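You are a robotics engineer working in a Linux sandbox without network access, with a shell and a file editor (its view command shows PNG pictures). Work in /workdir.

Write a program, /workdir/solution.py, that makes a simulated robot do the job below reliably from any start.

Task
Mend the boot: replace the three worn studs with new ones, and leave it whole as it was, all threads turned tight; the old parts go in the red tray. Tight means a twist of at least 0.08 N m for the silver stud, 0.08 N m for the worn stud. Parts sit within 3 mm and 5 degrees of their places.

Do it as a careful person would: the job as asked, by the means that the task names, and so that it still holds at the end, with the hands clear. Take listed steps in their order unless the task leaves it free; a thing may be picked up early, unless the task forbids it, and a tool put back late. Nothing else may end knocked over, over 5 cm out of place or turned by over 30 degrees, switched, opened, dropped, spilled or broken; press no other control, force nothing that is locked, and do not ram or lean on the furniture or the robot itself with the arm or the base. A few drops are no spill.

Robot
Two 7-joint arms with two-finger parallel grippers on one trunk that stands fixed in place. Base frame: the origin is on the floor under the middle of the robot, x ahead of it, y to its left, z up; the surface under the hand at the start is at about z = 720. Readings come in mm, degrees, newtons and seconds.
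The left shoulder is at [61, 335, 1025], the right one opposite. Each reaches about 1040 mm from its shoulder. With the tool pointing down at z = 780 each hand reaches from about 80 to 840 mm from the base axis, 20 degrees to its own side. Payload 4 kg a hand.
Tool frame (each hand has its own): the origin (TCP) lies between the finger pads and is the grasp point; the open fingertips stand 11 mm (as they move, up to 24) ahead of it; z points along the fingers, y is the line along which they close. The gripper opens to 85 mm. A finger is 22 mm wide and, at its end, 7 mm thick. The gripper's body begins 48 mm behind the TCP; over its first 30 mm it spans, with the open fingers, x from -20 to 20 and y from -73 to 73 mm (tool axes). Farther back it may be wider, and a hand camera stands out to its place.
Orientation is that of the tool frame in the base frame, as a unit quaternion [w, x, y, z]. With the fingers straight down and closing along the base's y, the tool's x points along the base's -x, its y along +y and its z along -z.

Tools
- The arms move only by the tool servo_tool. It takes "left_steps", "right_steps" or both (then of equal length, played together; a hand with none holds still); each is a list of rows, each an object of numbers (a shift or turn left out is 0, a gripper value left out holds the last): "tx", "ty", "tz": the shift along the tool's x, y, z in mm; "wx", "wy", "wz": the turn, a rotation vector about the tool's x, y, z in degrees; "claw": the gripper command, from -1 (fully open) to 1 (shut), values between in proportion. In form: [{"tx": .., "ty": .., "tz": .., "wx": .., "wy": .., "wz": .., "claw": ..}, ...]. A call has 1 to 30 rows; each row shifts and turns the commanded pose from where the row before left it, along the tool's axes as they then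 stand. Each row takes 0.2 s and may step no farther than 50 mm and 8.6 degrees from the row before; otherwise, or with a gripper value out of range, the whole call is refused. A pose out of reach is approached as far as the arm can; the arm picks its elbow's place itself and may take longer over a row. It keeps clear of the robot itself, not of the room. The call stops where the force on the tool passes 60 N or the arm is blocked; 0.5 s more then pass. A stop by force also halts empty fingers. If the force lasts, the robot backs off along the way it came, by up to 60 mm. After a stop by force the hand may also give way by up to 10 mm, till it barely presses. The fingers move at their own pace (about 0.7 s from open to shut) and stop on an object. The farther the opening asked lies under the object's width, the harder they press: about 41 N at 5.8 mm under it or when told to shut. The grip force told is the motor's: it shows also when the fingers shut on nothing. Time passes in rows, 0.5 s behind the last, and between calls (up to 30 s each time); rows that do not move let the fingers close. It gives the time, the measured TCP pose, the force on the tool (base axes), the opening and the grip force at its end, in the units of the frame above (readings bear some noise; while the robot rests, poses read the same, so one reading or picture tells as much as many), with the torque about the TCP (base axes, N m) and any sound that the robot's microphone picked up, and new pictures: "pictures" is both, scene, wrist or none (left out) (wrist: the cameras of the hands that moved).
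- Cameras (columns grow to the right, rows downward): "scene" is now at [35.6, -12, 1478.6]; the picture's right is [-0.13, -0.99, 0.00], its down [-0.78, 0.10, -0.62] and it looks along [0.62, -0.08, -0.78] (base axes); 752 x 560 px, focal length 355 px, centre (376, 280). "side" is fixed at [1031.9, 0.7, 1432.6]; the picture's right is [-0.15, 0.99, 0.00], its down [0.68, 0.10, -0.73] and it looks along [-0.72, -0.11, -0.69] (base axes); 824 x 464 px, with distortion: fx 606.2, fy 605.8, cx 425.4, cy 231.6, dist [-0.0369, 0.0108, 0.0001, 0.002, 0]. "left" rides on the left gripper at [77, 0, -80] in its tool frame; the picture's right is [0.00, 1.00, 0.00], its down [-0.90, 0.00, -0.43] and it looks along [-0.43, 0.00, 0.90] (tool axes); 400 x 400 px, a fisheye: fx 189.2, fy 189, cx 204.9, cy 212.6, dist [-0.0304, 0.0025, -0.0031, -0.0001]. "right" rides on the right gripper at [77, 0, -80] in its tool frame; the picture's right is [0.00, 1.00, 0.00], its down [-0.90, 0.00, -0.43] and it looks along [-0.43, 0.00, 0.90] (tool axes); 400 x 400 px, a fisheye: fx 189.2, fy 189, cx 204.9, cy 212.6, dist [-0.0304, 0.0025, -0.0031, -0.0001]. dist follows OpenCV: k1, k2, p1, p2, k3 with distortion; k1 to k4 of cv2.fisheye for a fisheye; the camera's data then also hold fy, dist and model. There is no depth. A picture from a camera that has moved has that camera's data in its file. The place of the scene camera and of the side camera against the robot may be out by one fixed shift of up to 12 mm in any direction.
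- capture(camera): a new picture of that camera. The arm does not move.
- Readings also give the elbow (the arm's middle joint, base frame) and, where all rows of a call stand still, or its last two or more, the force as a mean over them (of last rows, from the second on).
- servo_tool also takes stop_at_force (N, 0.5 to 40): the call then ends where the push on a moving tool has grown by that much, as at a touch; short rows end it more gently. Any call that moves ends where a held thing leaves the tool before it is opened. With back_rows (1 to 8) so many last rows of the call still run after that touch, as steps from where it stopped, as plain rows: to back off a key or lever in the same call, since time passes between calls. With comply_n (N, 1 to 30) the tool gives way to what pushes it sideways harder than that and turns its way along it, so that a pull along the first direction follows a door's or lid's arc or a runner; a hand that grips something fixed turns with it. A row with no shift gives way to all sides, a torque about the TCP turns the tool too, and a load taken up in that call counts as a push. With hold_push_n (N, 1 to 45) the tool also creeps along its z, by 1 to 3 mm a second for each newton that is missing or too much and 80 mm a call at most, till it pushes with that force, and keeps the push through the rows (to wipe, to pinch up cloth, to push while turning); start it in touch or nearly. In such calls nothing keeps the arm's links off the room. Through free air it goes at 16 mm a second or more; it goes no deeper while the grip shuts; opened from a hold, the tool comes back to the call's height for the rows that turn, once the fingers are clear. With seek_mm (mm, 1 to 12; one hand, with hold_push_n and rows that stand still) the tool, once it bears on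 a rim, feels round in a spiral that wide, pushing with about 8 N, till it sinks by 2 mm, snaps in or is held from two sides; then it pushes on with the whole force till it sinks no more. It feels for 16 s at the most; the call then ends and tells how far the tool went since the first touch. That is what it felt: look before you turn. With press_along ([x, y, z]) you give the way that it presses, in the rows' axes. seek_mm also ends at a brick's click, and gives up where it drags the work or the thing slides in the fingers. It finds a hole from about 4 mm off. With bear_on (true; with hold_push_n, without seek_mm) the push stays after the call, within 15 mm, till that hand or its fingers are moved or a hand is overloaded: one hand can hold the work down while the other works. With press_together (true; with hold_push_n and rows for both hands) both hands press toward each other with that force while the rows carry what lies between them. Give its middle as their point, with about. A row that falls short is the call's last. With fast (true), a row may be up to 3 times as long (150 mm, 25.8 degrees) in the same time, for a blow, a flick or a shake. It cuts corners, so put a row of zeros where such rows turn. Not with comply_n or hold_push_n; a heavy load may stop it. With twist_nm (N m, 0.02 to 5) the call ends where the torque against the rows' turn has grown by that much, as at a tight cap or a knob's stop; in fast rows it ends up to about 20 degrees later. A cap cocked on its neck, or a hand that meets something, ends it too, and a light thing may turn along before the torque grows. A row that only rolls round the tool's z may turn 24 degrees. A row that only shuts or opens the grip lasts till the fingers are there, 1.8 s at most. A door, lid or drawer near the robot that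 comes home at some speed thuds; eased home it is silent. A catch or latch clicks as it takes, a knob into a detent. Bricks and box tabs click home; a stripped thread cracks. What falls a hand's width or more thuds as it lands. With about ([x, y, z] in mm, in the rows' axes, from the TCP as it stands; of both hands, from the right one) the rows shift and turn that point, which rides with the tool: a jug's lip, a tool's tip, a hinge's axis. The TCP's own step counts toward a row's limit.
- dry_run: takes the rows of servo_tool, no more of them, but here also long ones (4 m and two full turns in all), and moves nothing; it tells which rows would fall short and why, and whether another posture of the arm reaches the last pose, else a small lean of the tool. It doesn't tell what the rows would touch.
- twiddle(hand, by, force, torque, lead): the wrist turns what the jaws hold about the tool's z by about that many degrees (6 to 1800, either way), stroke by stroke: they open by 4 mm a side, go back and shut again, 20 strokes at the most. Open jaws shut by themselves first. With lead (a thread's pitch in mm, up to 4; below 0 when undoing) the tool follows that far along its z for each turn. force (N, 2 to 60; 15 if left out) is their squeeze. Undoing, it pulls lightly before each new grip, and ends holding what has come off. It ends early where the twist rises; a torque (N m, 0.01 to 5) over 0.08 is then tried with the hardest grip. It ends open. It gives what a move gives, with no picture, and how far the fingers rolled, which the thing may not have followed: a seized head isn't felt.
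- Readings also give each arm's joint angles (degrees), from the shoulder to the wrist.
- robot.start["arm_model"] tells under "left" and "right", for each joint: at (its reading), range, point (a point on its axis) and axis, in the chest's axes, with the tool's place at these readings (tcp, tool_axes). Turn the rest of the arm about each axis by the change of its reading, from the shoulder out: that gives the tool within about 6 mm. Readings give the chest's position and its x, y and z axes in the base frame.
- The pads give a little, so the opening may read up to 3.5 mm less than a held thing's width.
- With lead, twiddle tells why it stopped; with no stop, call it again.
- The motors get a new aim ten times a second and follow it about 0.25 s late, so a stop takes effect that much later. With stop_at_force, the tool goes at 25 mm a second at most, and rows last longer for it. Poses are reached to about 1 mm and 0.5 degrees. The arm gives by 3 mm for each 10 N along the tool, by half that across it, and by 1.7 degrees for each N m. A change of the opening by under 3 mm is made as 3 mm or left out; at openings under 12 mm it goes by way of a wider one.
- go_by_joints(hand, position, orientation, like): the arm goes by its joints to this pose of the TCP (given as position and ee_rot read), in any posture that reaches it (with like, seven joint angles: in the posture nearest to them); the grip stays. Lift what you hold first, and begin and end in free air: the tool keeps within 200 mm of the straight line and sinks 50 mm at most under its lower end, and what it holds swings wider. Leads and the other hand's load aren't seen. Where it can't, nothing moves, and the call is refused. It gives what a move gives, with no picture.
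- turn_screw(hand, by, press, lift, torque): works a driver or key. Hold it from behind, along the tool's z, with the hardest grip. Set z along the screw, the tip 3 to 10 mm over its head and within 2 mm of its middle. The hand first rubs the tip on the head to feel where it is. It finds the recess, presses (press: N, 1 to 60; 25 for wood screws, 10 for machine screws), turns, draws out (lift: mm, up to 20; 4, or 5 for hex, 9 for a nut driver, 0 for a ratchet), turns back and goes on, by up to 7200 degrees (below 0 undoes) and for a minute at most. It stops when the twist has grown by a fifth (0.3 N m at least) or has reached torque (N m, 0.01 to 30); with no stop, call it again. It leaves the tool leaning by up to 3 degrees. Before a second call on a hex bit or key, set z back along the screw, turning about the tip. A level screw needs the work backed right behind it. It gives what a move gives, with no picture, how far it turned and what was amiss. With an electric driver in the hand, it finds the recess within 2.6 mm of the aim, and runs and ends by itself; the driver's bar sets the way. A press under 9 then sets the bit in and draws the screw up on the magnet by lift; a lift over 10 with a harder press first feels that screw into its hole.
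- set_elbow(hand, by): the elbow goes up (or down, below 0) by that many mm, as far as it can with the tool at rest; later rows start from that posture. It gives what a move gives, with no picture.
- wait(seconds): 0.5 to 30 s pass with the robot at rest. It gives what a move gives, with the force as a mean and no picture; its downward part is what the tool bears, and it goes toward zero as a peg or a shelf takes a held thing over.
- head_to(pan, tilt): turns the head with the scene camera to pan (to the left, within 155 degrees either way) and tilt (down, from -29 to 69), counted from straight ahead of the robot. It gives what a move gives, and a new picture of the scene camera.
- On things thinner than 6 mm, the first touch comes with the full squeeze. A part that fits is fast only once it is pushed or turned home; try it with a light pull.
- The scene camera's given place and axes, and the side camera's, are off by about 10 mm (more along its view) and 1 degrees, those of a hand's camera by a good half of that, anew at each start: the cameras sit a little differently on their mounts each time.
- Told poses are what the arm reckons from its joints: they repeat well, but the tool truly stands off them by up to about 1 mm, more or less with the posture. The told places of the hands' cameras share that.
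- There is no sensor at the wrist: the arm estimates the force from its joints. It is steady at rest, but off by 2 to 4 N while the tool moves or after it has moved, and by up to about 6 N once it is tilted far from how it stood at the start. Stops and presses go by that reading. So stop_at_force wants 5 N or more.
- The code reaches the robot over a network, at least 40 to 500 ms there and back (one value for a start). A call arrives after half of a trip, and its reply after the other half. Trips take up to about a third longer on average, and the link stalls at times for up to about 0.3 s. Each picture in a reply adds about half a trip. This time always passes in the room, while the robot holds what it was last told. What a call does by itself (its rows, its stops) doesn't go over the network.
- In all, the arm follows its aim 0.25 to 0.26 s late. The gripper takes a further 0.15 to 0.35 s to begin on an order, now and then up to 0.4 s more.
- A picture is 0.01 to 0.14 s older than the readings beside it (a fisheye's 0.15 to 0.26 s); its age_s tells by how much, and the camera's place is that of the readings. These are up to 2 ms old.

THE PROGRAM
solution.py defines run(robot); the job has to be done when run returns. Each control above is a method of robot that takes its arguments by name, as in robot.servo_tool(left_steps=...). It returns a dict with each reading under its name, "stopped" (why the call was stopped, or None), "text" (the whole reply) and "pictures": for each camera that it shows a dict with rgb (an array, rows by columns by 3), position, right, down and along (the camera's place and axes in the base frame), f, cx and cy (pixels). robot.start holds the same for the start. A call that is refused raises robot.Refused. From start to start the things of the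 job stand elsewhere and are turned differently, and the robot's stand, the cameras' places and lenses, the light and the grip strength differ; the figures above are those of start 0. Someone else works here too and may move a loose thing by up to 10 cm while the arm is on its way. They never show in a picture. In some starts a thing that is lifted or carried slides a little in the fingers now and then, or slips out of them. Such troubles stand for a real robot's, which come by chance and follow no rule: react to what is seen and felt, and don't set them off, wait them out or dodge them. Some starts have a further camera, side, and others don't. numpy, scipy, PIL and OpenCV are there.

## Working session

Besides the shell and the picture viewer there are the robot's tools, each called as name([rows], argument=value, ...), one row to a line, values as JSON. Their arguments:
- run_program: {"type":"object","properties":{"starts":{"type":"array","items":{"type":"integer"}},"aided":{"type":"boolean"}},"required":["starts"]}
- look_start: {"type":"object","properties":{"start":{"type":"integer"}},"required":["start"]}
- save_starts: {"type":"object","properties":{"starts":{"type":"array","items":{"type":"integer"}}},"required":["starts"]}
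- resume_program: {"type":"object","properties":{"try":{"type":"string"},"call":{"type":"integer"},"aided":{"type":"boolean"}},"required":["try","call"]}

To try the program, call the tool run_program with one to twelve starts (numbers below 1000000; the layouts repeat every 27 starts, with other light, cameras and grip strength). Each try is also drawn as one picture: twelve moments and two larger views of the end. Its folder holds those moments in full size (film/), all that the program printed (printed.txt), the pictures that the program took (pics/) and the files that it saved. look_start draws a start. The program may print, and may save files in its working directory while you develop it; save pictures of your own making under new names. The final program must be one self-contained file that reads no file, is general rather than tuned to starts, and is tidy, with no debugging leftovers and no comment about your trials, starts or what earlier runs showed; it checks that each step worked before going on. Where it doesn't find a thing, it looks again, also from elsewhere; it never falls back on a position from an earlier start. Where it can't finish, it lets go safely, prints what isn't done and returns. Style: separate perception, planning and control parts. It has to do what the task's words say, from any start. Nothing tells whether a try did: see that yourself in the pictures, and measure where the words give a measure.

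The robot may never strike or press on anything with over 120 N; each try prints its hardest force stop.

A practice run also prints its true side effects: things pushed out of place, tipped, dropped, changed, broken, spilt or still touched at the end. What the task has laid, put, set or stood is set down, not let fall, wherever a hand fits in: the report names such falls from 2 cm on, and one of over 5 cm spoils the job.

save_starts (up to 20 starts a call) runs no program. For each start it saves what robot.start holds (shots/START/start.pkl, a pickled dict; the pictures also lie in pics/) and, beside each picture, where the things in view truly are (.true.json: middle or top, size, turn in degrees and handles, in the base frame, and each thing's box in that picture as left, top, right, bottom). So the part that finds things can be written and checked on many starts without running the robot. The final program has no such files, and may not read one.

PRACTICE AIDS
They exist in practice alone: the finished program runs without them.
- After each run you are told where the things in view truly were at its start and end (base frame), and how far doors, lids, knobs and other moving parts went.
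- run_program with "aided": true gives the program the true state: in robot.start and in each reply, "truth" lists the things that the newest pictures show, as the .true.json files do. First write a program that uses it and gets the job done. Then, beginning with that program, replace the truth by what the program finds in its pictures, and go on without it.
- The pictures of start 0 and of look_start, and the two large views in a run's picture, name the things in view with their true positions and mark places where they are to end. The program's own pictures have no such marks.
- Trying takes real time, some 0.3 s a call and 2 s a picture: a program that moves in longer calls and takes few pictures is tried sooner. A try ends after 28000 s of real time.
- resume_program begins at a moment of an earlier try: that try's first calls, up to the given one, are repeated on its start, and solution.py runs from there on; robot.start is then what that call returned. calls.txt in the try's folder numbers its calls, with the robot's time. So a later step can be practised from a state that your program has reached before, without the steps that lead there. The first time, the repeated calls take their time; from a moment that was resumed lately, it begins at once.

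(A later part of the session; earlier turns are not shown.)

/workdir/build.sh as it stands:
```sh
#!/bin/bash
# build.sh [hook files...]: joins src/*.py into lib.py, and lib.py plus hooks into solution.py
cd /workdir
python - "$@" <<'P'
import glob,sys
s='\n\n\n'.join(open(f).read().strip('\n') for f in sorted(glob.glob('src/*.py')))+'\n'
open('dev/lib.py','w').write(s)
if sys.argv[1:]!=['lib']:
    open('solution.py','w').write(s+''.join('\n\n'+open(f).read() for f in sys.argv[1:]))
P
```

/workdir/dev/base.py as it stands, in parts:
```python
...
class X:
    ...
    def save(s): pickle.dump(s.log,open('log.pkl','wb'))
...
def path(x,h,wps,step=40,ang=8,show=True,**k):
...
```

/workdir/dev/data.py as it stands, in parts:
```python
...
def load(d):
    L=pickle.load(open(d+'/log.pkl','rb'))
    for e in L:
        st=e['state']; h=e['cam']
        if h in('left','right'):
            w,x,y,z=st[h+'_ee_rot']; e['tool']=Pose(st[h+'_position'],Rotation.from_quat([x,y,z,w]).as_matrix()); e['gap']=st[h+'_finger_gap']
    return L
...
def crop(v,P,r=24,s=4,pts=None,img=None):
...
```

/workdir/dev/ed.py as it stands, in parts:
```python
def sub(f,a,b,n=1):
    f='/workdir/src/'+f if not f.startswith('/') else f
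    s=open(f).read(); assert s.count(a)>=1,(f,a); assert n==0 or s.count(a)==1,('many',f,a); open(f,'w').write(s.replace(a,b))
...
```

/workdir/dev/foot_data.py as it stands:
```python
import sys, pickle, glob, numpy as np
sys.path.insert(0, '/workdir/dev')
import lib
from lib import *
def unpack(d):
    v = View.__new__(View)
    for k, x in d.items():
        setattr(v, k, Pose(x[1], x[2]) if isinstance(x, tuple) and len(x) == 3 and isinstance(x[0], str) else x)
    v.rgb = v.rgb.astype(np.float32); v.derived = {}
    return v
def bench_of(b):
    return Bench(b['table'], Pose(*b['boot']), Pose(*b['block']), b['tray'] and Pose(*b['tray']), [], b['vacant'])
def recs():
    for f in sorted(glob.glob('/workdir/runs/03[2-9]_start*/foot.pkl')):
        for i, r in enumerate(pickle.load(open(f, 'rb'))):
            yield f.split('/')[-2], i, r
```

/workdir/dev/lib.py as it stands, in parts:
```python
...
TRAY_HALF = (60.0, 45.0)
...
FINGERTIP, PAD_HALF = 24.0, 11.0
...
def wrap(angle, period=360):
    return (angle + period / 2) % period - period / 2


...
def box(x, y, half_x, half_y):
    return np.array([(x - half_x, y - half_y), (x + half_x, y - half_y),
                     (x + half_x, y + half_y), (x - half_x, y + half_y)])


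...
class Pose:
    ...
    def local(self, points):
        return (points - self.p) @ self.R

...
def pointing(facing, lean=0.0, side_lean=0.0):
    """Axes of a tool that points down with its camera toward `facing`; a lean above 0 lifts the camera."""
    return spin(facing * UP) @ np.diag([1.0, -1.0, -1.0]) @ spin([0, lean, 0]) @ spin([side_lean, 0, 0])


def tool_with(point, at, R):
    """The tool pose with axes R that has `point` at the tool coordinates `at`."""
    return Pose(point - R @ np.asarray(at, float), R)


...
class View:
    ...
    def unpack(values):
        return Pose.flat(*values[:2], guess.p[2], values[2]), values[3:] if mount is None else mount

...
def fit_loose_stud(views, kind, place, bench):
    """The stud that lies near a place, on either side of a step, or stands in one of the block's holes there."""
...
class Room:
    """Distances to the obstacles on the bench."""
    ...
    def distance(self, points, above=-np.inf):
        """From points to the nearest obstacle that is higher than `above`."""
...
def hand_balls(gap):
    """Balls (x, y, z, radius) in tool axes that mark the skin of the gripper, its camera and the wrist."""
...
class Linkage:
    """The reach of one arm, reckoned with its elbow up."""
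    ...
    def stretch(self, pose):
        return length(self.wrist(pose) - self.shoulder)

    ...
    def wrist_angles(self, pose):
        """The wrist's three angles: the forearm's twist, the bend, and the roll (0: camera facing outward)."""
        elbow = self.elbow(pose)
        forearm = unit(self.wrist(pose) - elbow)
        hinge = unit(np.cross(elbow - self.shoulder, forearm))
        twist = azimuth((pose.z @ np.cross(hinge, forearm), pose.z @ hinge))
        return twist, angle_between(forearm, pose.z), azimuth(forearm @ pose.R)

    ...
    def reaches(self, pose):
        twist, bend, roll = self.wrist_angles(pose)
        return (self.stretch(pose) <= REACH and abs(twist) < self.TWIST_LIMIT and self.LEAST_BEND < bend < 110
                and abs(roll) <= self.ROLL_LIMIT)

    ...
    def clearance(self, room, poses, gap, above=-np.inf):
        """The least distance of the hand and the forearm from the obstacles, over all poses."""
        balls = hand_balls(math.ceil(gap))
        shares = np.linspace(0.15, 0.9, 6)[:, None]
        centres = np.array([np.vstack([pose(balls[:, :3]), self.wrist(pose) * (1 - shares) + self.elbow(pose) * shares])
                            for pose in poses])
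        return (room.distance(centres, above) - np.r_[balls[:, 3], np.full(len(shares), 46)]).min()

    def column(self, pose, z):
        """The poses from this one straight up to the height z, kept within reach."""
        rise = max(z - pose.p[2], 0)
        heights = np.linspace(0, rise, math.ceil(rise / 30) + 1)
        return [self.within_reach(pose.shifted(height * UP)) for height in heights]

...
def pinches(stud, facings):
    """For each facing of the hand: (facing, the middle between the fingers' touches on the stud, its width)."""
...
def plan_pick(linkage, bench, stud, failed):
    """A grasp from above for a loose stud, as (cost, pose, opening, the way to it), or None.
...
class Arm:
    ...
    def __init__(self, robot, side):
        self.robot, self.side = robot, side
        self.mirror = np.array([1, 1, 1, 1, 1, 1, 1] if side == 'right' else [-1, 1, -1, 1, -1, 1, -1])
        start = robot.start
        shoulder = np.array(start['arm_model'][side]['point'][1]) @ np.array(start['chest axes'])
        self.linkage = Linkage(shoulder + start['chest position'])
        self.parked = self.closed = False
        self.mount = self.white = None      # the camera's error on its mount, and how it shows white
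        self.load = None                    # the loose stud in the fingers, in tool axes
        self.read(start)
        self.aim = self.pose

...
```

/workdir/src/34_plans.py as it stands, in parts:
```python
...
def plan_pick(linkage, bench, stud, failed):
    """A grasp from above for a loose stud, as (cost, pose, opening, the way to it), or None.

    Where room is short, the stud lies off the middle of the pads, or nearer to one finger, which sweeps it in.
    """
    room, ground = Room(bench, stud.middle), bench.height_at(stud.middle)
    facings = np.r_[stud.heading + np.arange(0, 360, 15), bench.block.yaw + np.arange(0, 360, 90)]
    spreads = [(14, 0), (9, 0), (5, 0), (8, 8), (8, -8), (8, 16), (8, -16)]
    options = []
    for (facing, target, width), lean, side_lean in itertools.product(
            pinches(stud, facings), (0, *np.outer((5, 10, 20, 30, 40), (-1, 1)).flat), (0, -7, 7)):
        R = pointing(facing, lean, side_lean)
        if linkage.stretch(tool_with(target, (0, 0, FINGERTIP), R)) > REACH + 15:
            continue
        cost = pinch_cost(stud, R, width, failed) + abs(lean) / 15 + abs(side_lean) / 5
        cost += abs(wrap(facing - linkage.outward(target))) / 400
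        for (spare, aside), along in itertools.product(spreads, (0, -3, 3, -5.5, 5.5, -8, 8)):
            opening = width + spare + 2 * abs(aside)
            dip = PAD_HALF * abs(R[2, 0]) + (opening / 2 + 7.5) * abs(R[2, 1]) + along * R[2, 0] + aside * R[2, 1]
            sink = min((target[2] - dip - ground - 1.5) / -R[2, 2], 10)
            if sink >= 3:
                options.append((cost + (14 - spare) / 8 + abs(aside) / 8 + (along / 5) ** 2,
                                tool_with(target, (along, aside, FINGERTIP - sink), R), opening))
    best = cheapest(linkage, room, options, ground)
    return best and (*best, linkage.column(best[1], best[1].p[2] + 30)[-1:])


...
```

View /workdir/m1.png

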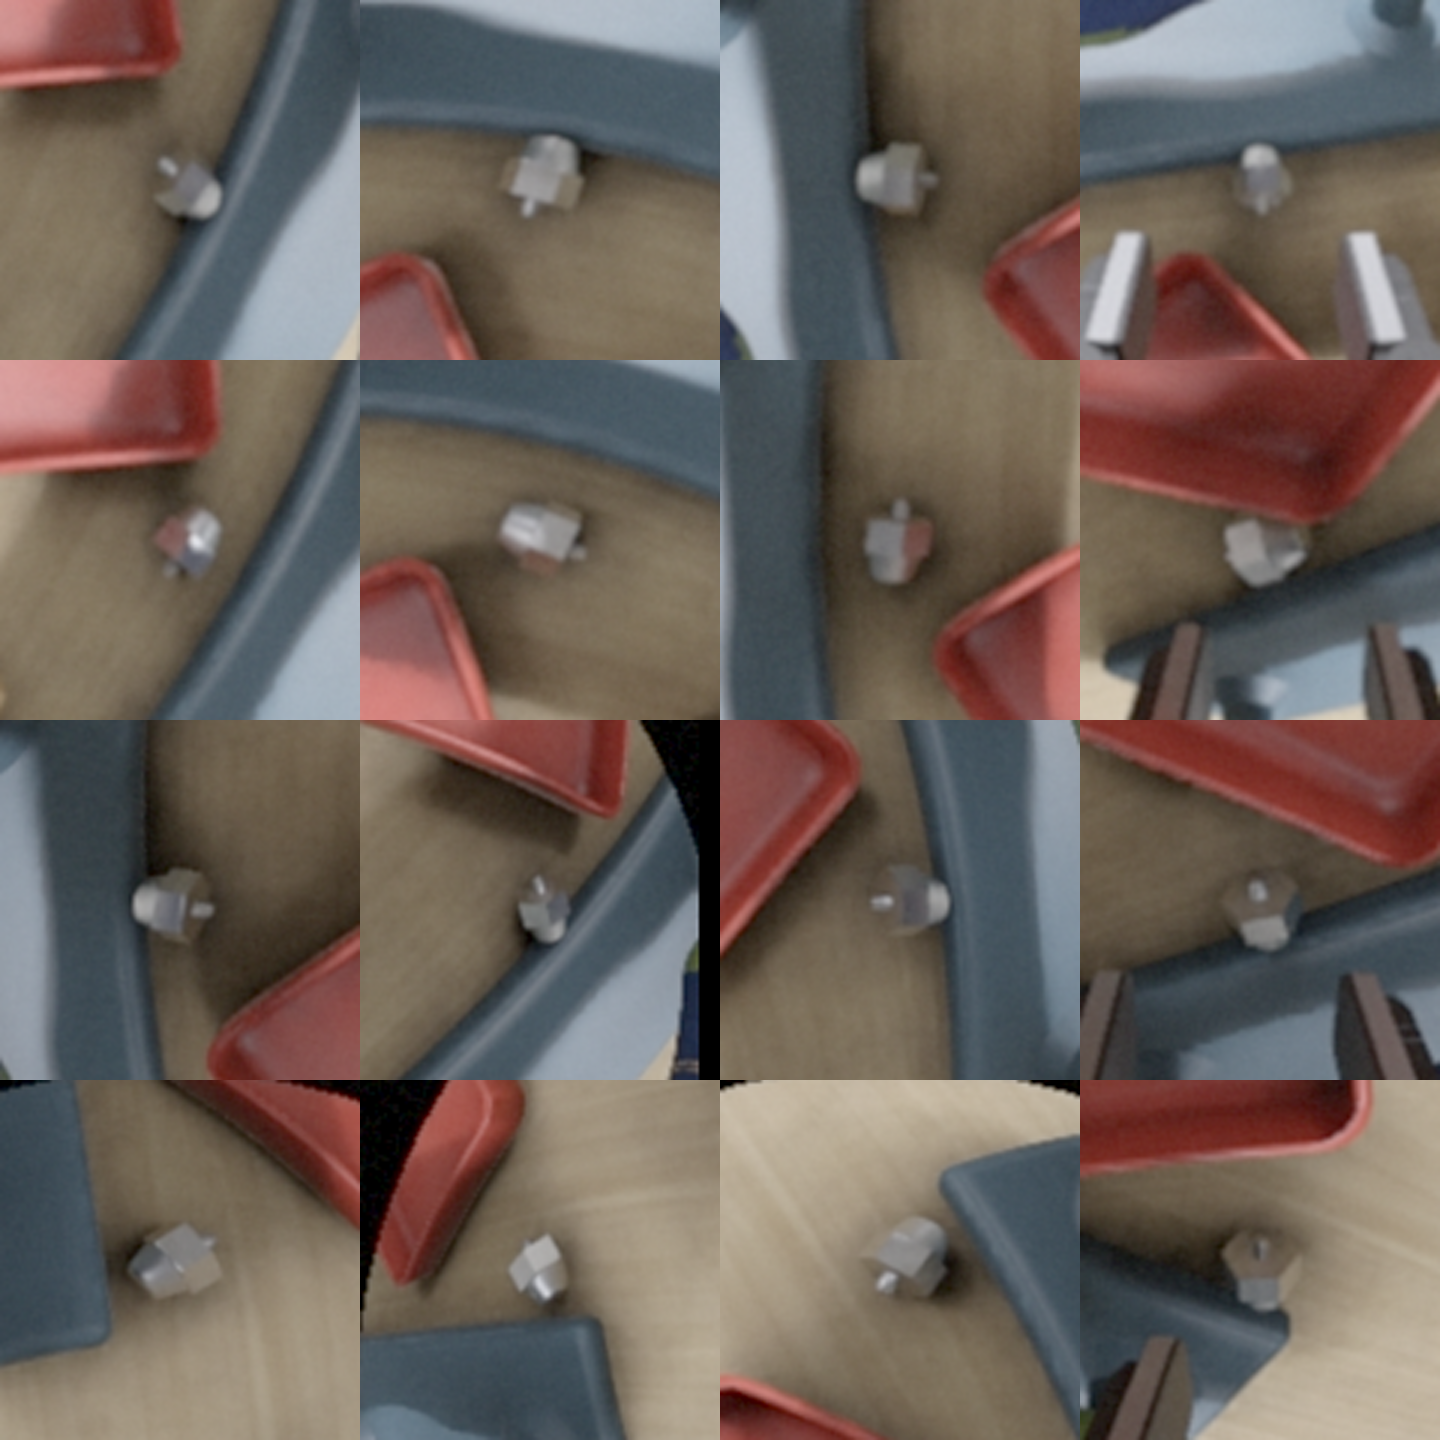

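```bash
cd /workdir/dev && cat > t_c3.py <<'E'
from foot_data import *
import lib
LK={'right':Linkage((61,-335,1025)),'left':Linkage((61,335,1025))}
for name, i, r in recs():
    if (name, i) in (('032_start3', 0),):
        b = bench_of(r['bench']); n = r['near'][0]
        st = fit_loose_stud([unpack(v) for v in n['views']], 'new', n['place'], b)
        print(b.boot.local(st.middle), st.heading - b.boot.yaw)
        res = []
        def ch(linkage, room, options, ground, enough=8):
            for cost, pose, opening in options:
                if linkage.reaches(pose):
                    s = linkage.clearance(room, [pose], opening, ground + 1)
                    if s > 0.1: res.append((min(s, linkage.clearance(room, linkage.column(pose, room.top + 50), opening, ground + 1)), s, cost, b.boot.R.T @ pose.z, b.boot.R.T @ pose.R[:, 0], opening))
        lib.cheapest = ch
        plan_pick(LK['right'], b, st, [])
        print(len(res))
        for x in sorted(res, key=lambda x: -x[0] - x[1] / 100)[:12]: print([np.round(y, 2) for y in x])
E
timeout 500 python t_c3.py
```

```text
[  13.33335438  -63.19695163 -114.31133139] -282.9000613826805
0
```

```bash
cd /workdir && python - <<'E'
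import sys; sys.path.insert(0,'dev')
from ed import *
sub('34_plans.py',"np.outer((5, 10, 20, 30, 40), (-1, 1))","np.outer((5, 10, 15, 20, 30, 40), (-1, 1))")
import pickle,glob
s=pickle.load(open(sorted(glob.glob('shots/*/start.pkl'))[0],'rb')); print(s['arm_model']['right']['range'])
E
./build.sh lib; cd dev; timeout 500 python t_c3.py
```

```text
[[-175.0, 175.0], [-126.0, 126.0], [-175.0, 175.0], [2.0, 145.0], [-175.0, 175.0], [-117.0, 117.0], [-175.0, 175.0]]
[  13.33335438  -63.19695163 -114.31133139] -282.9000613826805
0
```

```bash
cd /workdir/dev && cat > t_c4.py <<'E'
from foot_data import *
import lib
LK={'right':Linkage((61,-335,1025)),'left':Linkage((61,335,1025))}
for name, i, r in recs():
    if (name, i) in (('032_start3', 0),):
        b = bench_of(r['bench']); n = r['near'][0]; l = LK['right']
        st = fit_loose_stud([unpack(v) for v in n['views']], 'new', n['place'], b)
        room = Room(b, st.middle)
        print(b.boot.local(b.tray(box(0,0,*TRAY_HALF))).round())
        for facing in (st.heading, st.heading + 180, b.block.yaw + 90, b.block.yaw - 90):
            (f, target, width), = pinches(st, [facing])
            for lean in (-20, -15, -10, 10, 15, 20):
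                R = pointing(f, lean); pose = tool_with(target, (0, 0, FINGERTIP - 4), R)
                if (b.boot.R.T @ pose.z)[1] < 0: continue
                balls = hand_balls(26); d = room.distance(pose(balls[:, :3]), b.table + 10) - balls[:, 3]
                print(round(wrap(f)), lean, np.round(l.wrist_angles(pose)), round(l.stretch(pose)), l.reaches(pose), [(balls[k].round().tolist(), round(float(d[k]), 1)) for k in np.argsort(d)[:2]], b.boot.local(pose(balls[d.argmin(), :3])).round())
E
timeout 500 python t_c4.py
```

```text
[[ -96. -118. -123.]
 [ -28. -217. -123.]
 [  46. -166. -123.]
 [ -22.  -67. -123.]]
168 10 [  1.  71. 177.] 651 False [([50.0, 0.0, -105.0, 22.0], -14.0), ([84.0, 0.0, -94.0, 26.0], -13.8)] [ 19. -38.  17.]
168 15 [  1.  81. 177.] 679 False [([84.0, 0.0, -94.0, 26.0], -15.8), ([50.0, 0.0, -105.0, 22.0], -6.5)] [ 25. -14.  18.]
168 20 [  1.  93. 177.] 706 False [([84.0, 0.0, -94.0, 26.0], -19.9), ([11.0, -13.0, 24.0, 0.0], 0.0)] [ 22. -26.  22.]
-12 -20 [ 1. 93. -3.] 706 True [([12.0, 27.0, 7.0, 0.0], 0.0), ([12.0, 28.0, 2.0, 0.0], 0.0)] [   3.  -50. -114.]
-12 -15 [ 1. 81. -3.] 679 True [([-11.0, 20.0, 24.0, 0.0], 0.0), ([-11.0, 17.0, 24.0, 0.0], 0.0)] [   3.  -50. -115.]
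-12 -10 [ 1. 71. -3.] 651 True [([-12.0, 20.0, 17.0, 0.0], 0.0), ([-12.0, 27.0, 17.0, 0.0], 0.0)] [   3.  -51. -116.]
-180 10 [  -1.   71. -173.] 651 False [([84.0, 0.0, -94.0, 26.0], -13.8), ([50.0, 0.0, -105.0, 22.0], -10.0)] [14. -2. 13.]
-180 15 [  -2.   81. -173.] 678 False [([84.0, 0.0, -94.0, 26.0], -8.8), ([50.0, 0.0, -105.0, 22.0], -4.1)] [ 13. -13.  18.]
-180 20 [  -2.   93. -173.] 705 False [([84.0, 0.0, -94.0, 26.0], -13.3), ([-12.0, -28.0, 2.0, 0.0], 0.0)] [ 13. -25.  22.]
0 -20 [-2. 93.  7.] 705 True [([12.0, 27.0, 7.0, 0.0], 0.0), ([12.0, 28.0, 2.0, 0.0], 0.0)] [ -14.  -79. -111.]
0 -15 [-2. 81.  7.] 678 True [([12.0, 27.0, 7.0, 0.0], 0.0), ([12.0, 27.0, 12.0, 0.0], 0.0)] [ -14.  -78. -110.]
0 -10 [-1. 71.  7.] 651 True [([-36.0, -21.0, -90.0, 0.0], 0.0), ([-36.0, -42.0, -90.0, 0.0], 0.0)] [ -14.  -78. -108.]
```

```bash
cd /workdir && ./build.sh && awk 'length>120{print FILENAME":"FNR}' src/*.py; cat dev/names.py | head -30; python dev/names.py; python -m pyflakes solution.py 2>&1 | head; grep -n "hook\|SPY\|pickle\|open(" solution.py | head; wc -l solution.py; rm -rf src_v33; cp -r src src_v33
```

```text
"""undefined and unused names in the clean build"""
import ast,builtins,symtable,re
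src=open('/workdir/dev/lib.py').read(); top=symtable.symtable(src,'x','exec'); G={s.get_name() for s in top.get_symbols() if s.is_assigned() or s.is_imported() or s.is_namespace()}
def walk(t):
    for s in t.get_symbols():
        if s.is_global() and s.get_name() not in G and not hasattr(builtins,s.get_name()): print('undefined',s.get_name(),'in',t.get_name())
        if t.get_type()=='function' and (s.is_local() or s.is_parameter()) and not s.is_referenced() and s.get_name() not in('_','self') and not any(s.get_name() in [x.get_name() for x in c.get_symbols()] for c in t.get_children()): print('unused local',s.get_name(),'in',t.get_name())
    for c in t.get_children(): walk(c)
walk(top)
T=ast.parse(src); names=G|{n.name for n in ast.walk(T) if isinstance(n,ast.FunctionDef)}|{n.attr for n in ast.walk(T) if isinstance(n,ast.Attribute) and isinstance(n.ctx,ast.Store)}
for n in sorted(names):
    if len(re.findall(r'\b'+n+r'\b',src))<2 and not n.startswith('__') and n!='run': print('unused',n)
print('long lines',sum(len(l)>120 for l in src.split('\n')),'of',src.count('\n'))
unused local side in gripper_parts
unused local margin in match_sole
unused local place in empty_socket
unused local scores in holes_in
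unused local z in __init__
unused local .0 in genexpr
unused local .0 in genexpr
unused local .0 in genexpr
unused local pose in cost
unused local .0 in genexpr
unused local .0 in genexpr
unused local .0 in genexpr
unused local .0 in genexpr
unused local bare in sole_white
unused local place in forget
unused local without in solids
unused local sole in solids
unused local a in solids
unused local b in solids
unused local half in solids
unused local place in height_at
unused local .0 in genexpr
unused local .0 in genexpr
unused local .0 in genexpr
unused local linkage in survey_poses
unused local shift in survey_poses
unused local at in lambda
unused local .0 in genexpr
unused local raiser in plan_laying
unused local height in arc
unused local turn in free
unused local height in plan_lifting
unused local at_hole in plan_lifting
unused local .0 in genexpr
unused local bound_for in pick
unused local planners in pick
unused local .0 in genexpr
long lines 0 of 2251
python3.13: No module named pyflakes
2251 solution.py
```

run_program(starts=[172,173,174,175,176,177,178,179,180,181,182,183])

```text
start 172: the program ran to its end; ended at 1474 s after 605 calls; force stops 0; side effects: none; picture: runs/033_start172/film.png
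truly, at the start (base frame, mm): silver stud middle [532.0, -56.0, 737.0], turned 61.0 degrees; silver stud middle [686.0, 93.0, 858.0], turned -90.0 degrees; silver stud middle [634.0, -50.0, 858.0], turned -90.0 degrees; silver stud middle [757.0, 11.0, 737.0], turned 81.0 degrees; silver stud middle [576.0, -245.0, 737.0], turned -31.0 degrees; silver stud middle [693.0, -107.0, 858.0], turned -90.0 degrees; worn stud middle [644.0, 93.0, 856.0], turned -90.0 degrees; worn stud middle [693.0, -50.0, 856.0], turned -90.0 degrees; worn stud middle [641.0, -107.0, 856.0], turned -90.0 degrees; stud tray top [515.0, 155.0, 733.0], turned -90.0 degrees; red tray middle [515.0, 155.0, 740.0], turned -90.0 degrees; new rubber outsole middle [620.0, 320.0, 731.0], turned -180.0 degrees; blue football boot middle [665.0, -15.0, 790.0], turned -90.0 degrees; stud changing board middle [615.0, -15.0, 730.0], turned -90.0 degrees
truly, at the end (base frame, mm): silver stud middle [644.0, 94.0, 858.0], turned 61.0 degrees; silver stud middle [686.0, 94.0, 858.0], turned -90.0 degrees; silver stud middle [634.0, -49.0, 858.0], turned -90.0 degrees; silver stud middle [693.0, -49.0, 858.0], turned -70.0 degrees; silver stud middle [641.0, -106.0, 858.0], turned 104.0 degrees; silver stud middle [693.0, -106.0, 858.0], turned -90.0 degrees; worn stud middle [514.0, 154.0, 742.0], turned -1.0 degrees; worn stud middle [514.0, 121.0, 742.0], turned -180.0 degrees; worn stud middle [514.0, 191.0, 742.0], turned -180.0 degrees; stud tray top [515.0, 155.0, 733.0], turned -90.0 degrees; lasted black shoe middle [515.0, 590.0, 786.0], turned -90.0 degrees; soling cradle middle [515.0, 590.0, 754.0], turned -90.0 degrees; new rubber outsole middle [620.0, 320.0, 731.0], turned -180.0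 degrees
Setback: the fingers shut to 0 mm, which is not a stud.
Setback: the fingers shut to 0 mm, which is not a stud.

start 173: the program ran to its end; ended at 1182 s after 478 calls; force stops 0; side effects: none; picture: runs/033_start173/film.png
truly, at the start (base frame, mm): silver stud middle [570.0, -286.0, 729.0], turned 171.0 degrees; silver stud middle [686.0, 93.0, 858.0], turned -90.0 degrees; silver stud middle [634.0, -50.0, 858.0], turned -90.0 degrees; silver stud middle [576.0, -124.0, 737.0], turned 11.0 degrees; silver stud middle [487.0, 12.0, 737.0], turned -2.0 degrees; silver stud middle [693.0, -107.0, 858.0], turned -90.0 degrees; worn stud middle [644.0, 93.0, 856.0], turned -90.0 degrees; worn stud middle [693.0, -50.0, 856.0], turned -90.0 degrees; worn stud middle [641.0, -107.0, 856.0], turned -90.0 degrees; stud tray top [515.0, 155.0, 733.0], turned -90.0 degrees; blue football boot middle [665.0, -15.0, 790.0], turned -90.0 degrees; stud changing board middle [615.0, -15.0, 730.0], turned -90.0 degrees; red tray middle [515.0, 155.0, 740.0], turned -90.0 degrees
truly, at the end (base frame, mm): silver stud middle [643.0, 93.0, 858.0], turned -178.0 degrees; silver stud middle [685.0, 93.0, 858.0], turned -90.0 degrees; silver stud middle [635.0, -50.0, 858.0], turned -90.0 degrees; silver stud middle [642.0, -107.0, 858.0], turned -74.0 degrees; silver stud middle [694.0, -50.0, 858.0], turned 109.0 degrees; silver stud middle [694.0, -107.0, 858.0], turned -90.0 degrees; worn stud middle [514.0, 154.0, 742.0], turned 0.0 degrees; worn stud middle [515.0, 121.0, 742.0], turned -180.0 degrees; worn stud middle [514.0, 190.0, 742.0], turned -180.0 degrees; stud tray top [515.0, 155.0, 733.0], turned -90.0 degrees; lasted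 black shoe middle [515.0, 590.0, 786.0], turned -90.0 degrees; soling cradle middle [515.0, 590.0, 754.0], turned -90.0 degrees; new rubber outsole middle [620.0, 320.0, 731.0], turned -180.0 degrees

start 174: the program ran to its end; ended at 1320 s after 543 calls; force stops 0; side effects: none; picture: runs/033_start174/film.png
truly, at the start (base frame, mm): silver stud middle [745.0, -187.0, 737.0], turned -156.0 degrees; silver stud middle [686.0, 93.0, 858.0], turned -90.0 degrees; silver stud middle [634.0, -50.0, 858.0], turned -90.0 degrees; silver stud middle [452.0, -111.0, 737.0], turned -72.0 degrees; silver stud middle [549.0, 37.0, 737.0], turned 156.0 degrees; silver stud middle [693.0, -107.0, 858.0], turned -90.0 degrees; worn stud middle [644.0, 93.0, 856.0], turned -90.0 degrees; worn stud middle [693.0, -50.0, 856.0], turned -90.0 degrees; worn stud middle [641.0, -107.0, 856.0], turned -90.0 degrees; stud tray top [515.0, 155.0, 733.0], turned -90.0 degrees; red tray middle [515.0, 155.0, 740.0], turned -90.0 degrees; blue football boot middle [665.0, -15.0, 790.0], turned -90.0 degrees
truly, at the end (base frame, mm): silver stud middle [644.0, 93.0, 858.0], turned 61.0 degrees; silver stud middle [686.0, 92.0, 858.0], turned -90.0 degrees; silver stud middle [634.0, -50.0, 858.0], turned -90.0 degrees; silver stud middle [693.0, -51.0, 858.0], turned -12.0 degrees; silver stud middle [641.0, -107.0, 858.0], turned -74.0 degrees; silver stud middle [693.0, -108.0, 858.0], turned -90.0 degrees; worn stud middle [515.0, 155.0, 742.0], turned 0.0 degrees; worn stud middle [516.0, 120.0, 742.0], turned -180.0 degrees; worn stud middle [516.0, 187.0, 742.0], turned 180.0 degrees; stud tray top [515.0, 155.0, 733.0], turned -90.0 degrees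; lasted black shoe middle [515.0, 590.0, 786.0], turned -90.0 degrees; soling cradle middle [515.0, 590.0, 754.0], turned -90.0 degrees; new rubber outsole middle [620.0, 320.0, 731.0], turned -180.0 degrees
Setback: the fingers shut to 0 mm, which is not a stud.

start 175: the program ran to its end; ended at 1606 s after 647 calls; force stops 0; side effects: none; picture: runs/033_start175/film.png
truly, at the start (base frame, mm): silver stud middle [560.0, 1.0, 737.0], turned 48.0 degrees; silver stud middle [686.0, 93.0, 858.0], turned -90.0 degrees; silver stud middle [634.0, -50.0, 858.0], turned -90.0 degrees; silver stud middle [537.0, -57.0, 737.0], turned -18.0 degrees; silver stud middle [576.0, -196.0, 737.0], turned 72.0 degrees; silver stud middle [693.0, -107.0, 858.0], turned -90.0 degrees; worn stud middle [644.0, 93.0, 856.0], turned -90.0 degrees; worn stud middle [693.0, -50.0, 856.0], turned -90.0 degrees; worn stud middle [641.0, -107.0, 856.0], turned -90.0 degrees; stud tray top [515.0, 155.0, 733.0], turned -90.0 degrees; red tray middle [515.0, 155.0, 740.0], turned -90.0 degrees; blue football boot middle [665.0, -15.0, 790.0], turned -90.0 degrees; stud changing board middle [615.0, -15.0, 730.0], turned -90.0 degrees; new rubber outsole middle [620.0, 320.0, 731.0], turned -180.0 degrees
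truly, at the end (base frame, mm): silver stud middle [639.0, -108.0, 858.0], turned -76.0 degrees; silver stud middle [686.0, 92.0, 858.0], turned -91.0 degrees; silver stud middle [633.0, -51.0, 858.0], turned -91.0 degrees; silver stud middle [644.0, 92.0, 858.0], turned 0.0 degrees; silver stud middle [692.0, -51.0, 858.0], turned -72.0 degrees; silver stud middle [691.0, -108.0, 858.0], turned -91.0 degrees; worn stud middle [515.0, 155.0, 742.0], turned 0.0 degrees; worn stud middle [514.0, 119.0, 742.0], turned -180.0 degrees; worn stud middle [515.0, 188.0, 742.0], turned -180.0 degrees; stud tray top [515.0, 155.0, 733.0], turned -90.0 degrees; lasted black shoe middle [515.0, 590.0, 786.0], turned -90.0 degrees; soling cradle middle [515.0, 590.0, 754.0], turned -90.0 degrees; new rubber outsole middle [620.0, 320.0, 731.0], turned -180.0 degrees
Setback: the new stud is not where it was seen.
Setback: the stud slipped out of the fingers.
Setback: a stud has left its socket.

start 176: the program ran to its end; ended at 1323 s after 550 calls; force stops 0; side effects: none; picture: runs/033_start176/film.png
truly, at the start (base frame, mm): silver stud middle [509.0, -293.0, 729.0], turned -18.0 degrees; silver stud middle [686.0, 93.0, 858.0], turned -90.0 degrees; silver stud middle [634.0, -50.0, 858.0], turned -90.0 degrees; silver stud middle [510.0, 64.0, 737.0], turned 57.0 degrees; silver stud middle [563.0, -80.0, 738.0], turned 46.0 degrees; silver stud middle [693.0, -107.0, 858.0], turned -90.0 degrees; worn stud middle [644.0, 93.0, 856.0], turned -90.0 degrees; worn stud middle [693.0, -50.0, 856.0], turned -90.0 degrees; worn stud middle [641.0, -107.0, 856.0], turned -90.0 degrees; stud tray top [515.0, 155.0, 733.0], turned -90.0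 degrees; red tray middle [515.0, 155.0, 740.0], turned -90.0 degrees; blue football boot middle [665.0, -15.0, 790.0], turned -90.0 degrees; stud changing board middle [615.0, -15.0, 730.0], turned -90.0 degrees
truly, at the end (base frame, mm): silver stud middle [644.0, 94.0, 858.0], turned 121.0 degrees; silver stud middle [686.0, 94.0, 858.0], turned -90.0 degrees; silver stud middle [634.0, -49.0, 858.0], turned -90.0 degrees; silver stud middle [693.0, -49.0, 858.0], turned 107.0 degrees; silver stud middle [641.0, -106.0, 858.0], turned 105.0 degrees; silver stud middle [693.0, -106.0, 858.0], turned -90.0 degrees; worn stud middle [516.0, 153.0, 742.0], turned 0.0 degrees; worn stud middle [515.0, 121.0, 742.0], turned -180.0 degrees; worn stud middle [514.0, 190.0, 742.0], turned 180.0 degrees; stud tray top [515.0, 156.0, 733.0], turned -90.0 degrees; lasted black shoe middle [515.0, 590.0, 786.0], turned -90.0 degrees; soling cradle middle [515.0, 590.0, 754.0], turned -90.0 degrees; new rubber outsole middle [620.0, 320.0, 731.0], turned -180.0 degrees
Setback: the tray is no longer where it was.
Setback: the tray is no longer where it was.
Setback: the tray is no longer where it was.

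start 177: the program ran to its end; ended at 1357 s after 581 calls; force stops 0; side effects: none; picture: runs/033_start177/film.png
truly, at the start (base frame, mm): silver stud middle [629.0, -235.0, 737.0], turned 140.0 degrees; silver stud middle [834.0, -207.0, 858.0], turned -135.0 degrees; silver stud middle [696.0, -272.0, 858.0], turned -135.0 degrees; silver stud middle [677.0, -440.0, 737.0], turned -54.0 degrees; silver stud middle [720.0, -423.0, 737.0], turned 171.0 degrees; silver stud middle [697.0, -354.0, 858.0], turned -135.0 degrees; worn stud middle [804.0, -178.0, 856.0], turned -135.0 degrees; worn stud middle [737.0, -313.0, 856.0], turned -135.0 degrees; worn stud middle [660.0, -317.0, 856.0], turned -135.0 degrees; stud tray top [711.0, -94.0, 733.0], turned -133.0 degrees
truly, at the end (base frame, mm): silver stud middle [663.0, -319.0, 858.0], turned 85.0 degrees; silver stud middle [837.0, -210.0, 858.0], turned -135.0 degrees; silver stud middle [699.0, -274.0, 858.0], turned -135.0 degrees; silver stud middle [807.0, -180.0, 858.0], turned 68.0 degrees; silver stud middle [740.0, -316.0, 858.0], turned 84.0 degrees; silver stud middle [700.0, -356.0, 858.0], turned -135.0 degrees; worn stud middle [710.0, -94.0, 741.0], turned 73.0 degrees; worn stud middle [690.0, -120.0, 742.0], turned 77.0 degrees; worn stud middle [736.0, -71.0, 742.0], turned 77.0 degrees; stud tray top [712.0, -95.0, 733.0], turned -133.0 degrees
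Setback: the fingers shut to 13 mm, which is not a stud.

start 178: the program ran to its end; ended at 1179 s after 484 calls; force stops 0; side effects: none; picture: runs/033_start178/film.png
truly, at the start (base frame, mm): silver stud middle [533.0, -273.0, 737.0], turned 110.0 degrees; silver stud middle [686.0, 93.0, 858.0], turned -90.0 degrees; silver stud middle [634.0, -50.0, 858.0], turned -90.0 degrees; silver stud middle [628.0, -187.0, 737.0], turned 26.0 degrees; silver stud middle [459.0, -209.0, 737.0], turned -152.0 degrees; silver stud middle [693.0, -107.0, 858.0], turned -90.0 degrees; worn stud middle [644.0, 93.0, 856.0], turned -90.0 degrees; worn stud middle [693.0, -50.0, 856.0], turned -90.0 degrees; worn stud middle [641.0, -107.0, 856.0], turned -90.0 degrees; stud tray top [515.0, 155.0, 733.0], turned -90.0 degrees; red tray middle [515.0, 155.0, 740.0], turned -90.0 degrees; blue football boot middle [665.0, -15.0, 790.0], turned -90.0 degrees; stud changing board middle [615.0, -15.0, 730.0], turned -90.0 degrees; new rubber outsole middle [620.0, 320.0, 731.0], turned -180.0 degrees
truly, at the end (base frame, mm): silver stud middle [644.0, 93.0, 858.0], turned 61.0 degrees; silver stud middle [686.0, 94.0, 858.0], turned -90.0 degrees; silver stud middle [635.0, -50.0, 858.0], turned -90.0 degrees; silver stud middle [694.0, -49.0, 858.0], turned 107.0 degrees; silver stud middle [642.0, -107.0, 858.0], turned 106.0 degrees; silver stud middle [694.0, -106.0, 858.0], turned -90.0 degrees; worn stud middle [514.0, 155.0, 742.0], turned 0.0 degrees; worn stud middle [517.0, 121.0, 742.0], turned 180.0 degrees; worn stud middle [517.0, 190.0, 742.0], turned -180.0 degrees; stud tray top [515.0, 155.0, 733.0], turned -90.0 degrees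; lasted black shoe middle [515.0, 590.0, 786.0], turned -90.0 degrees; soling cradle middle [515.0, 590.0, 754.0], turned -90.0 degrees; new rubber outsole middle [620.0, 320.0, 731.0], turned -180.0 degrees

start 179: the program ran to its end; ended at 1326 s after 516 calls; force stops 0; side effects: none; picture: runs/033_start179/film.png
truly, at the start (base frame, mm): silver stud middle [590.0, 115.0, 737.0], turned 162.0 degrees; silver stud middle [686.0, 93.0, 858.0], turned -90.0 degrees; silver stud middle [634.0, -50.0, 858.0], turned -90.0 degrees; silver stud middle [459.0, -165.0, 738.0], turned 58.0 degrees; silver stud middle [594.0, -190.0, 737.0], turned -110.0 degrees; silver stud middle [693.0, -107.0, 858.0], turned -90.0 degrees; worn stud middle [644.0, 93.0, 856.0], turned -90.0 degrees; worn stud middle [693.0, -50.0, 856.0], turned -90.0 degrees; worn stud middle [641.0, -107.0, 856.0], turned -90.0 degrees; stud tray top [517.0, 73.0, 733.0], turned -90.0 degrees; red tray middle [517.0, 73.0, 740.0], turned -90.0 degrees; blue football boot middle [665.0, -15.0, 790.0], turned -90.0 degrees; new rubber outsole middle [620.0, 320.0, 731.0], turned -180.0 degrees; stud changing board middle [615.0, -15.0, 730.0], turned -90.0 degrees
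truly, at the end (base frame, mm): silver stud middle [645.0, 93.0, 858.0], turned -118.0 degrees; silver stud middle [687.0, 93.0, 858.0], turned -90.0 degrees; silver stud middle [634.0, -50.0, 858.0], turned -90.0 degrees; silver stud middle [641.0, -107.0, 858.0], turned 45.0 degrees; silver stud middle [693.0, -50.0, 858.0], turned -71.0 degrees; silver stud middle [693.0, -107.0, 858.0], turned -90.0 degrees; worn stud middle [519.0, 74.0, 742.0], turned 0.0 degrees; worn stud middle [518.0, 38.0, 742.0], turned 180.0 degrees; worn stud middle [518.0, 106.0, 742.0], turned 180.0 degrees; stud tray top [517.0, 73.0, 733.0], turned -90.0 degrees; lasted black shoe middle [515.0, 590.0, 786.0], turned -90.0 degrees; soling cradle middle [515.0, 590.0, 754.0], turned -90.0 degrees; new rubber outsole middle [620.0, 320.0, 731.0], turned -180.0 degrees
Setback: the fingers shut to 0 mm, which is not a stud.

start 180: the program ran to its end; ended at 1446 s after 552 calls; force stops 0; side effects: none; picture: runs/033_start180/film.png
truly, at the start (base frame, mm): silver stud middle [496.0, -325.0, 737.0], turned -51.0 degrees; silver stud middle [564.0, -543.0, 858.0], turned 90.0 degrees; silver stud middle [616.0, -400.0, 858.0], turned 90.0 degrees; silver stud middle [672.0, -321.0, 737.0], turned -132.0 degrees; silver stud middle [704.0, -444.0, 737.0], turned 143.0 degrees; silver stud middle [557.0, -343.0, 858.0], turned 90.0 degrees; worn stud middle [606.0, -543.0, 856.0], turned 90.0 degrees; worn stud middle [557.0, -400.0, 856.0], turned 90.0 degrees; worn stud middle [609.0, -343.0, 856.0], turned 90.0 degrees; stud tray top [725.0, -544.0, 733.0], turned 172.0 degrees; blue football boot middle [585.0, -435.0, 790.0], turned 90.0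 degrees
truly, at the end (base frame, mm): silver stud middle [608.0, -541.0, 858.0], turned 3.0 degrees; silver stud middle [566.0, -541.0, 858.0], turned 90.0 degrees; silver stud middle [618.0, -398.0, 858.0], turned 90.0 degrees; silver stud middle [559.0, -398.0, 858.0], turned 77.0 degrees; silver stud middle [611.0, -341.0, 858.0], turned -97.0 degrees; silver stud middle [559.0, -341.0, 858.0], turned 90.0 degrees; worn stud middle [746.0, -527.0, 742.0], turned 171.0 degrees; worn stud middle [693.0, -537.0, 742.0], turned -99.0 degrees; worn stud middle [740.0, -563.0, 742.0], turned 171.0 degrees; stud tray top [726.0, -543.0, 733.0], turned 172.0 degrees; blue football boot middle [587.0, -433.0, 790.0], turned 90.0 degrees; stud changing board middle [636.0, -434.0, 730.0], turned 90.0 degrees; red tray middle [726.0, -543.0, 740.0], turned 172.0 degrees; new rubber outsole middle [630.0, -770.0, 731.0], turned 0.0 degrees
Setback: the stud slipped out of the fingers.
Setback: the stud slipped out of the fingers.

start 181: the program ran to its end; ended at 1336 s after 497 calls; force stops 0; side effects: none; picture: runs/033_start181/film.png
truly, at the start (base frame, mm): silver stud middle [564.0, -182.0, 738.0], turned 94.0 degrees; silver stud middle [686.0, -7.0, 858.0], turned -90.0 degrees; silver stud middle [634.0, -150.0, 858.0], turned -90.0 degrees; silver stud middle [757.0, -107.0, 737.0], turned 32.0 degrees; silver stud middle [527.0, -105.0, 737.0], turned 131.0 degrees; silver stud middle [693.0, -207.0, 858.0], turned -90.0 degrees; worn stud middle [644.0, -7.0, 856.0], turned -90.0 degrees; worn stud middle [693.0, -150.0, 856.0], turned -90.0 degrees; worn stud middle [641.0, -207.0, 856.0], turned -90.0 degrees; stud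 tray top [515.0, 55.0, 733.0], turned -90.0 degrees; red tray middle [515.0, 55.0, 740.0], turned -90.0 degrees; blue football boot middle [665.0, -115.0, 790.0], turned -90.0 degrees; new rubber outsole middle [620.0, 220.0, 731.0], turned -180.0 degrees; stud changing board middle [615.0, -115.0, 730.0], turned -90.0 degrees
truly, at the end (base frame, mm): silver stud middle [638.0, -208.0, 858.0], turned -85.0 degrees; silver stud middle [684.0, -8.0, 858.0], turned -90.0 degrees; silver stud middle [631.0, -151.0, 858.0], turned -90.0 degrees; silver stud middle [642.0, -8.0, 858.0], turned -68.0 degrees; silver stud middle [690.0, -151.0, 858.0], turned -81.0 degrees; silver stud middle [690.0, -208.0, 858.0], turned -90.0 degrees; worn stud middle [514.0, 55.0, 742.0], turned 180.0 degrees; worn stud middle [514.0, 20.0, 742.0], turned 180.0 degrees; worn stud middle [512.0, 88.0, 742.0], turned 180.0 degrees; stud tray top [514.0, 55.0, 733.0], turned -90.0 degrees; lasted black shoe middle [515.0, 490.0, 786.0], turned -90.0 degrees; soling cradle middle [515.0, 490.0, 754.0], turned -90.0 degrees; brown leather quarter middle [660.0, 703.0, 721.0], turned 90.0 degrees; black shoe upper middle [772.0, 630.0, 756.0], turned 128.0 degrees
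Setback: the new stud is not where it was seen.

start 182: the program ran to its end; ended at 1409 s after 536 calls; force stops 0; side effects: none; picture: runs/033_start182/film.png
truly, at the start (base frame, mm): silver stud middle [583.0, -102.0, 737.0], turned 63.0 degrees; silver stud middle [686.0, 93.0, 858.0], turned -90.0 degrees; silver stud middle [634.0, -50.0, 858.0], turned -90.0 degrees; silver stud middle [813.0, -140.0, 728.0], turned -1.0 degrees; silver stud middle [581.0, -155.0, 737.0], turned 37.0 degrees; silver stud middle [693.0, -107.0, 858.0], turned -90.0 degrees; worn stud middle [644.0, 93.0, 856.0], turned -90.0 degrees; worn stud middle [693.0, -50.0, 856.0], turned -90.0 degrees; worn stud middle [641.0, -107.0, 856.0], turned -90.0 degrees; stud tray top [504.0, 14.0, 733.0], turned -123.0 degrees; red tray middle [504.0, 14.0, 740.0], turned -123.0 degrees; blue football boot middle [665.0, -15.0, 790.0], turned -90.0 degrees; stud changing board middle [615.0, -15.0, 730.0], turned -90.0 degrees; new rubber outsole middle [620.0, 320.0, 731.0], turned -180.0 degrees
truly, at the end (base frame, mm): silver stud middle [643.0, -107.0, 858.0], turned -75.0 degrees; silver stud middle [686.0, 93.0, 858.0], turned -90.0 degrees; silver stud middle [635.0, -51.0, 858.0], turned -90.0 degrees; silver stud middle [644.0, 93.0, 858.0], turned 122.0 degrees; silver stud middle [694.0, -50.0, 858.0], turned -73.0 degrees; silver stud middle [695.0, -107.0, 858.0], turned -90.0 degrees; worn stud middle [505.0, 15.0, 742.0], turned -34.0 degrees; worn stud middle [488.0, -16.0, 742.0], turned 147.0 degrees; worn stud middle [524.0, 42.0, 742.0], turned 146.0 degrees; stud tray top [504.0, 14.0, 733.0], turned -123.0 degrees; lasted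 black shoe middle [515.0, 590.0, 786.0], turned -90.0 degrees; soling cradle middle [515.0, 590.0, 754.0], turned -90.0 degrees; new rubber outsole middle [620.0, 320.0, 731.0], turned -180.0 degrees
Setback: the new stud is not where it was seen.

start 183: the program ran to its end; ended at 1222 s after 504 calls; force stops 0; side effects: none; picture: runs/033_start183/film.png
truly, at the start (base frame, mm): silver stud middle [706.0, 69.0, 737.0], turned -37.0 degrees; silver stud middle [686.0, -7.0, 858.0], turned -90.0 degrees; silver stud middle [634.0, -150.0, 858.0], turned -90.0 degrees; silver stud middle [585.0, -357.0, 737.0], turned -159.0 degrees; silver stud middle [580.0, -150.0, 737.0], turned -150.0 degrees; silver stud middle [693.0, -207.0, 858.0], turned -90.0 degrees; worn stud middle [644.0, -7.0, 856.0], turned -90.0 degrees; worn stud middle [693.0, -150.0, 856.0], turned -90.0 degrees; worn stud middle [641.0, -207.0, 856.0], turned -90.0 degrees; stud tray top [515.0, 55.0, 733.0], turned -90.0 degrees; red tray middle [515.0, 55.0, 740.0], turned -90.0 degrees; blue football boot middle [665.0, -115.0, 790.0], turned -90.0 degrees
truly, at the end (base frame, mm): silver stud middle [645.0, -8.0, 858.0], turned -66.0 degrees; silver stud middle [687.0, -8.0, 858.0], turned -90.0 degrees; silver stud middle [635.0, -151.0, 858.0], turned -90.0 degrees; silver stud middle [694.0, -151.0, 858.0], turned -80.0 degrees; silver stud middle [642.0, -208.0, 858.0], turned 96.0 degrees; silver stud middle [694.0, -208.0, 858.0], turned -90.0 degrees; worn stud middle [515.0, 54.0, 742.0], turned 180.0 degrees; worn stud middle [516.0, 19.0, 742.0], turned -180.0 degrees; worn stud middle [515.0, 87.0, 742.0], turned 180.0 degrees; stud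 tray top [515.0, 55.0, 733.0], turned -90.0 degrees; lasted black shoe middle [515.0, 490.0, 786.0], turned -90.0 degrees; soling cradle middle [515.0, 490.0, 754.0], turned -90.0 degrees; brown leather quarter middle [660.0, 703.0, 721.0], turned 90.0 degrees; black shoe upper middle [772.0, 630.0, 756.0], turned 128.0 degrees
```

```bash
cd /workdir; cat dev/frompics.py dev/pl.py dev/pm.py; python dev/pl.py 033_start176 | head -150
```

```text
import json,glob,numpy as np
from PIL import Image
from lib import *
CAM_R=np.array([[0,1,0],[-0.9,0,-0.43],[-0.43,0,0.9]],float).T
U,_,Vt=np.linalg.svd(CAM_R); CAM_R=U@Vt
def pic(run,n):
    f=glob.glob(f'/workdir/runs/{run}/pics/{n:03d}_*.png'); f=[x for x in f if 'right' in x or 'left' in x][0]
    d=json.load(open(f[:-4]+'.json')); d['rgb']=np.array(Image.open(f).convert('RGB')); return d
def view(run,n,gap,mount=None):
    d=pic(run,n); cam=Pose(d['position'],np.array([d[k] for k in('right','down','along')]).T)
    tool=cam*Pose(CAMERA,CAM_R).inverse()
    return View(d,mount,tool,gap)
def numbers(run): return sorted(int(f.split('/')[-1][:3]) for f in glob.glob(f'/workdir/runs/{run}/pics/*.png') if not f.split('/')[-1].startswith('000'))
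import sys,json,glob
for f in sorted(glob.glob(f'/workdir/runs/{sys.argv[1]}/pics/*.json')):
    n=f.split('/')[-1]
    if not n.startswith('000'): print(n[:3]+n[4],','.join(str(round(v)) for v in json.load(open(f))['position']),end=' | ')
print()
import sys,json,glob
from PIL import Image, ImageDraw
run=sys.argv[1]; a,b=int(sys.argv[2]),int(sys.argv[3]); size=int(sys.argv[4]) if len(sys.argv)>4 else 400
fs=[f for f in sorted(glob.glob(f'/workdir/runs/{run}/pics/*.png')) if a<=int(f.split('/')[-1][:3])<=b]
cols=1600//size; W=Image.new('RGB',(1600,size*((len(fs)+cols-1)//cols)))
for i,f in enumerate(fs):
    m=Image.open(f).convert('RGB').resize((size,size),Image.LANCZOS); ImageDraw.Draw(m).text((3,3),f.split('/')[-1][:5],fill=(255,0,255)); W.paste(m,(i%cols*size,i//cols*size))
W.save('/workdir/m1.png')
008r 601,-40,1079 | 011r 620,-34,1080 | 013r 769,144,1029 | 015r 766,-50,1031 | 018r 737,-241,1031 | 020r 488,-253,1030 | 022r 492,-56,1029 | 025r 499,138,1029 | 028r 402,124,1030 | 030r 399,-131,1029 | 033r 482,-124,906 | 035r 548,-112,907 | 038r 570,-173,906 | 040r 514,-207,906 | 049r 572,-92,878 | 051r 576,-70,878 | 054r 487,-62,878 | 058r 499,-143,852 | 072r 558,-167,890 | 074r 524,-88,891 | 077r 485,-93,892 | 098r 532,-192,887 | 100r 501,-114,886 | 103r 649,-56,992 | 105r 681,-139,992 | 145r 507,147,916 | 147r 513,267,879 | 152r 513,267,840 | 155r 622,-33,1080 | 157r 769,144,1030 | 159r 766,-50,1031 | 162r 738,-241,1030 | 164r 488,-252,1030 | 166r 492,-55,1030 | 168r 498,139,1030 | 170r 402,123,1030 | 172r 399,-131,1030 | 175r 508,145,916 | 177r 513,266,878 | 181r 513,266,839 | 184r 512,145,916 | 186r 512,266,880 | 191r 513,268,839 | 194r 620,-36,1079 | 196r 769,99,1029 | 198r 764,-95,1030 | 200r 737,-286,1029 | 203r 487,-298,1029 | 205r 493,-101,1030 | 207r 498,93,1029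 | 209r 402,78,1029 | 211r 400,-175,1030 | 214r 505,152,917 | 216r 514,266,880 | 220r 513,267,840 | 223r 618,-58,993 | 225r 692,-108,992 | 228r 541,-162,888 | 230r 470,-116,887 | 279r 537,22,879 | 281r 548,101,879 | 284r 468,99,880 | 286r 549,124,866 | 297r 524,-89,890 | 299r 558,-166,889 | 302r 485,-92,893 | 320r 531,-193,887 | 323r 501,-114,887 | 325r 697,4,991 | 327r 734,-78,991 | 361r 508,150,916 | 363r 513,198,879 | 367r 513,198,840 | 370r 696,3,992 | 372r 734,-78,992 | 374r 532,-193,887 | 376r 501,-113,886 | 417r 503,-345,870 | 419r 560,-288,870 | 421r 495,-243,870 | 423r 526,-224,855 | 435r 524,-87,894 | 437r 557,-166,894 | 439r 571,-202,876 | 451r 558,-166,890 | 453r 525,-89,889 | 455r 487,-92,893 | 473r 532,-193,887 | 475r 501,-114,887 | 479l 614,16,1080 | 481l 531,-115,906 | 483l 566,-172,906 | 485l 517,-217,906 | 487l 464,-176,906 | 489l 651,42,991 | 492l 685,127,992 | 526l 507,157,916 | 528l 517,77,880 | 532l 517,77,840 | 536l 652,42,992 | 538l 686,125,992 | 540l 541,-159,886 | 542l 476,-215,887 | 584l 622,22,1080 | 586l 764,171,1030 | 588l 766,-22,1030 | 590l 746,-215,1029 | 592l 502,-220,1030 | 594l 495,-16,1030 | 596l 489,174,1031 | 598l 403,121,1030 | 600l 402,-132,1030 | 602l 507,158,916 | 
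```

```bash
cd /workdir && python - <<'E'
from PIL import Image, ImageDraw
ns=[145,147,152,175,177,181,184,186,191,214,216,220]
W=Image.new('RGB',(1800,1200))
for i,n in enumerate(ns):
    m=Image.open(f'runs/033_start176/pics/{n:03d}_right.png').convert('RGB').resize((300,300),Image.LANCZOS) if 0 else Image.open(f'runs/033_start176/pics/{n:03d}_right.png').convert('RGB')
    ImageDraw.Draw(m).text((3,3),str(n),fill=(255,0,255)); W.paste(m,(i//3*400,i%3*400))
W.crop((0,0,1600,1200)).save('m1.png')
E
```

```text
(no output)
```

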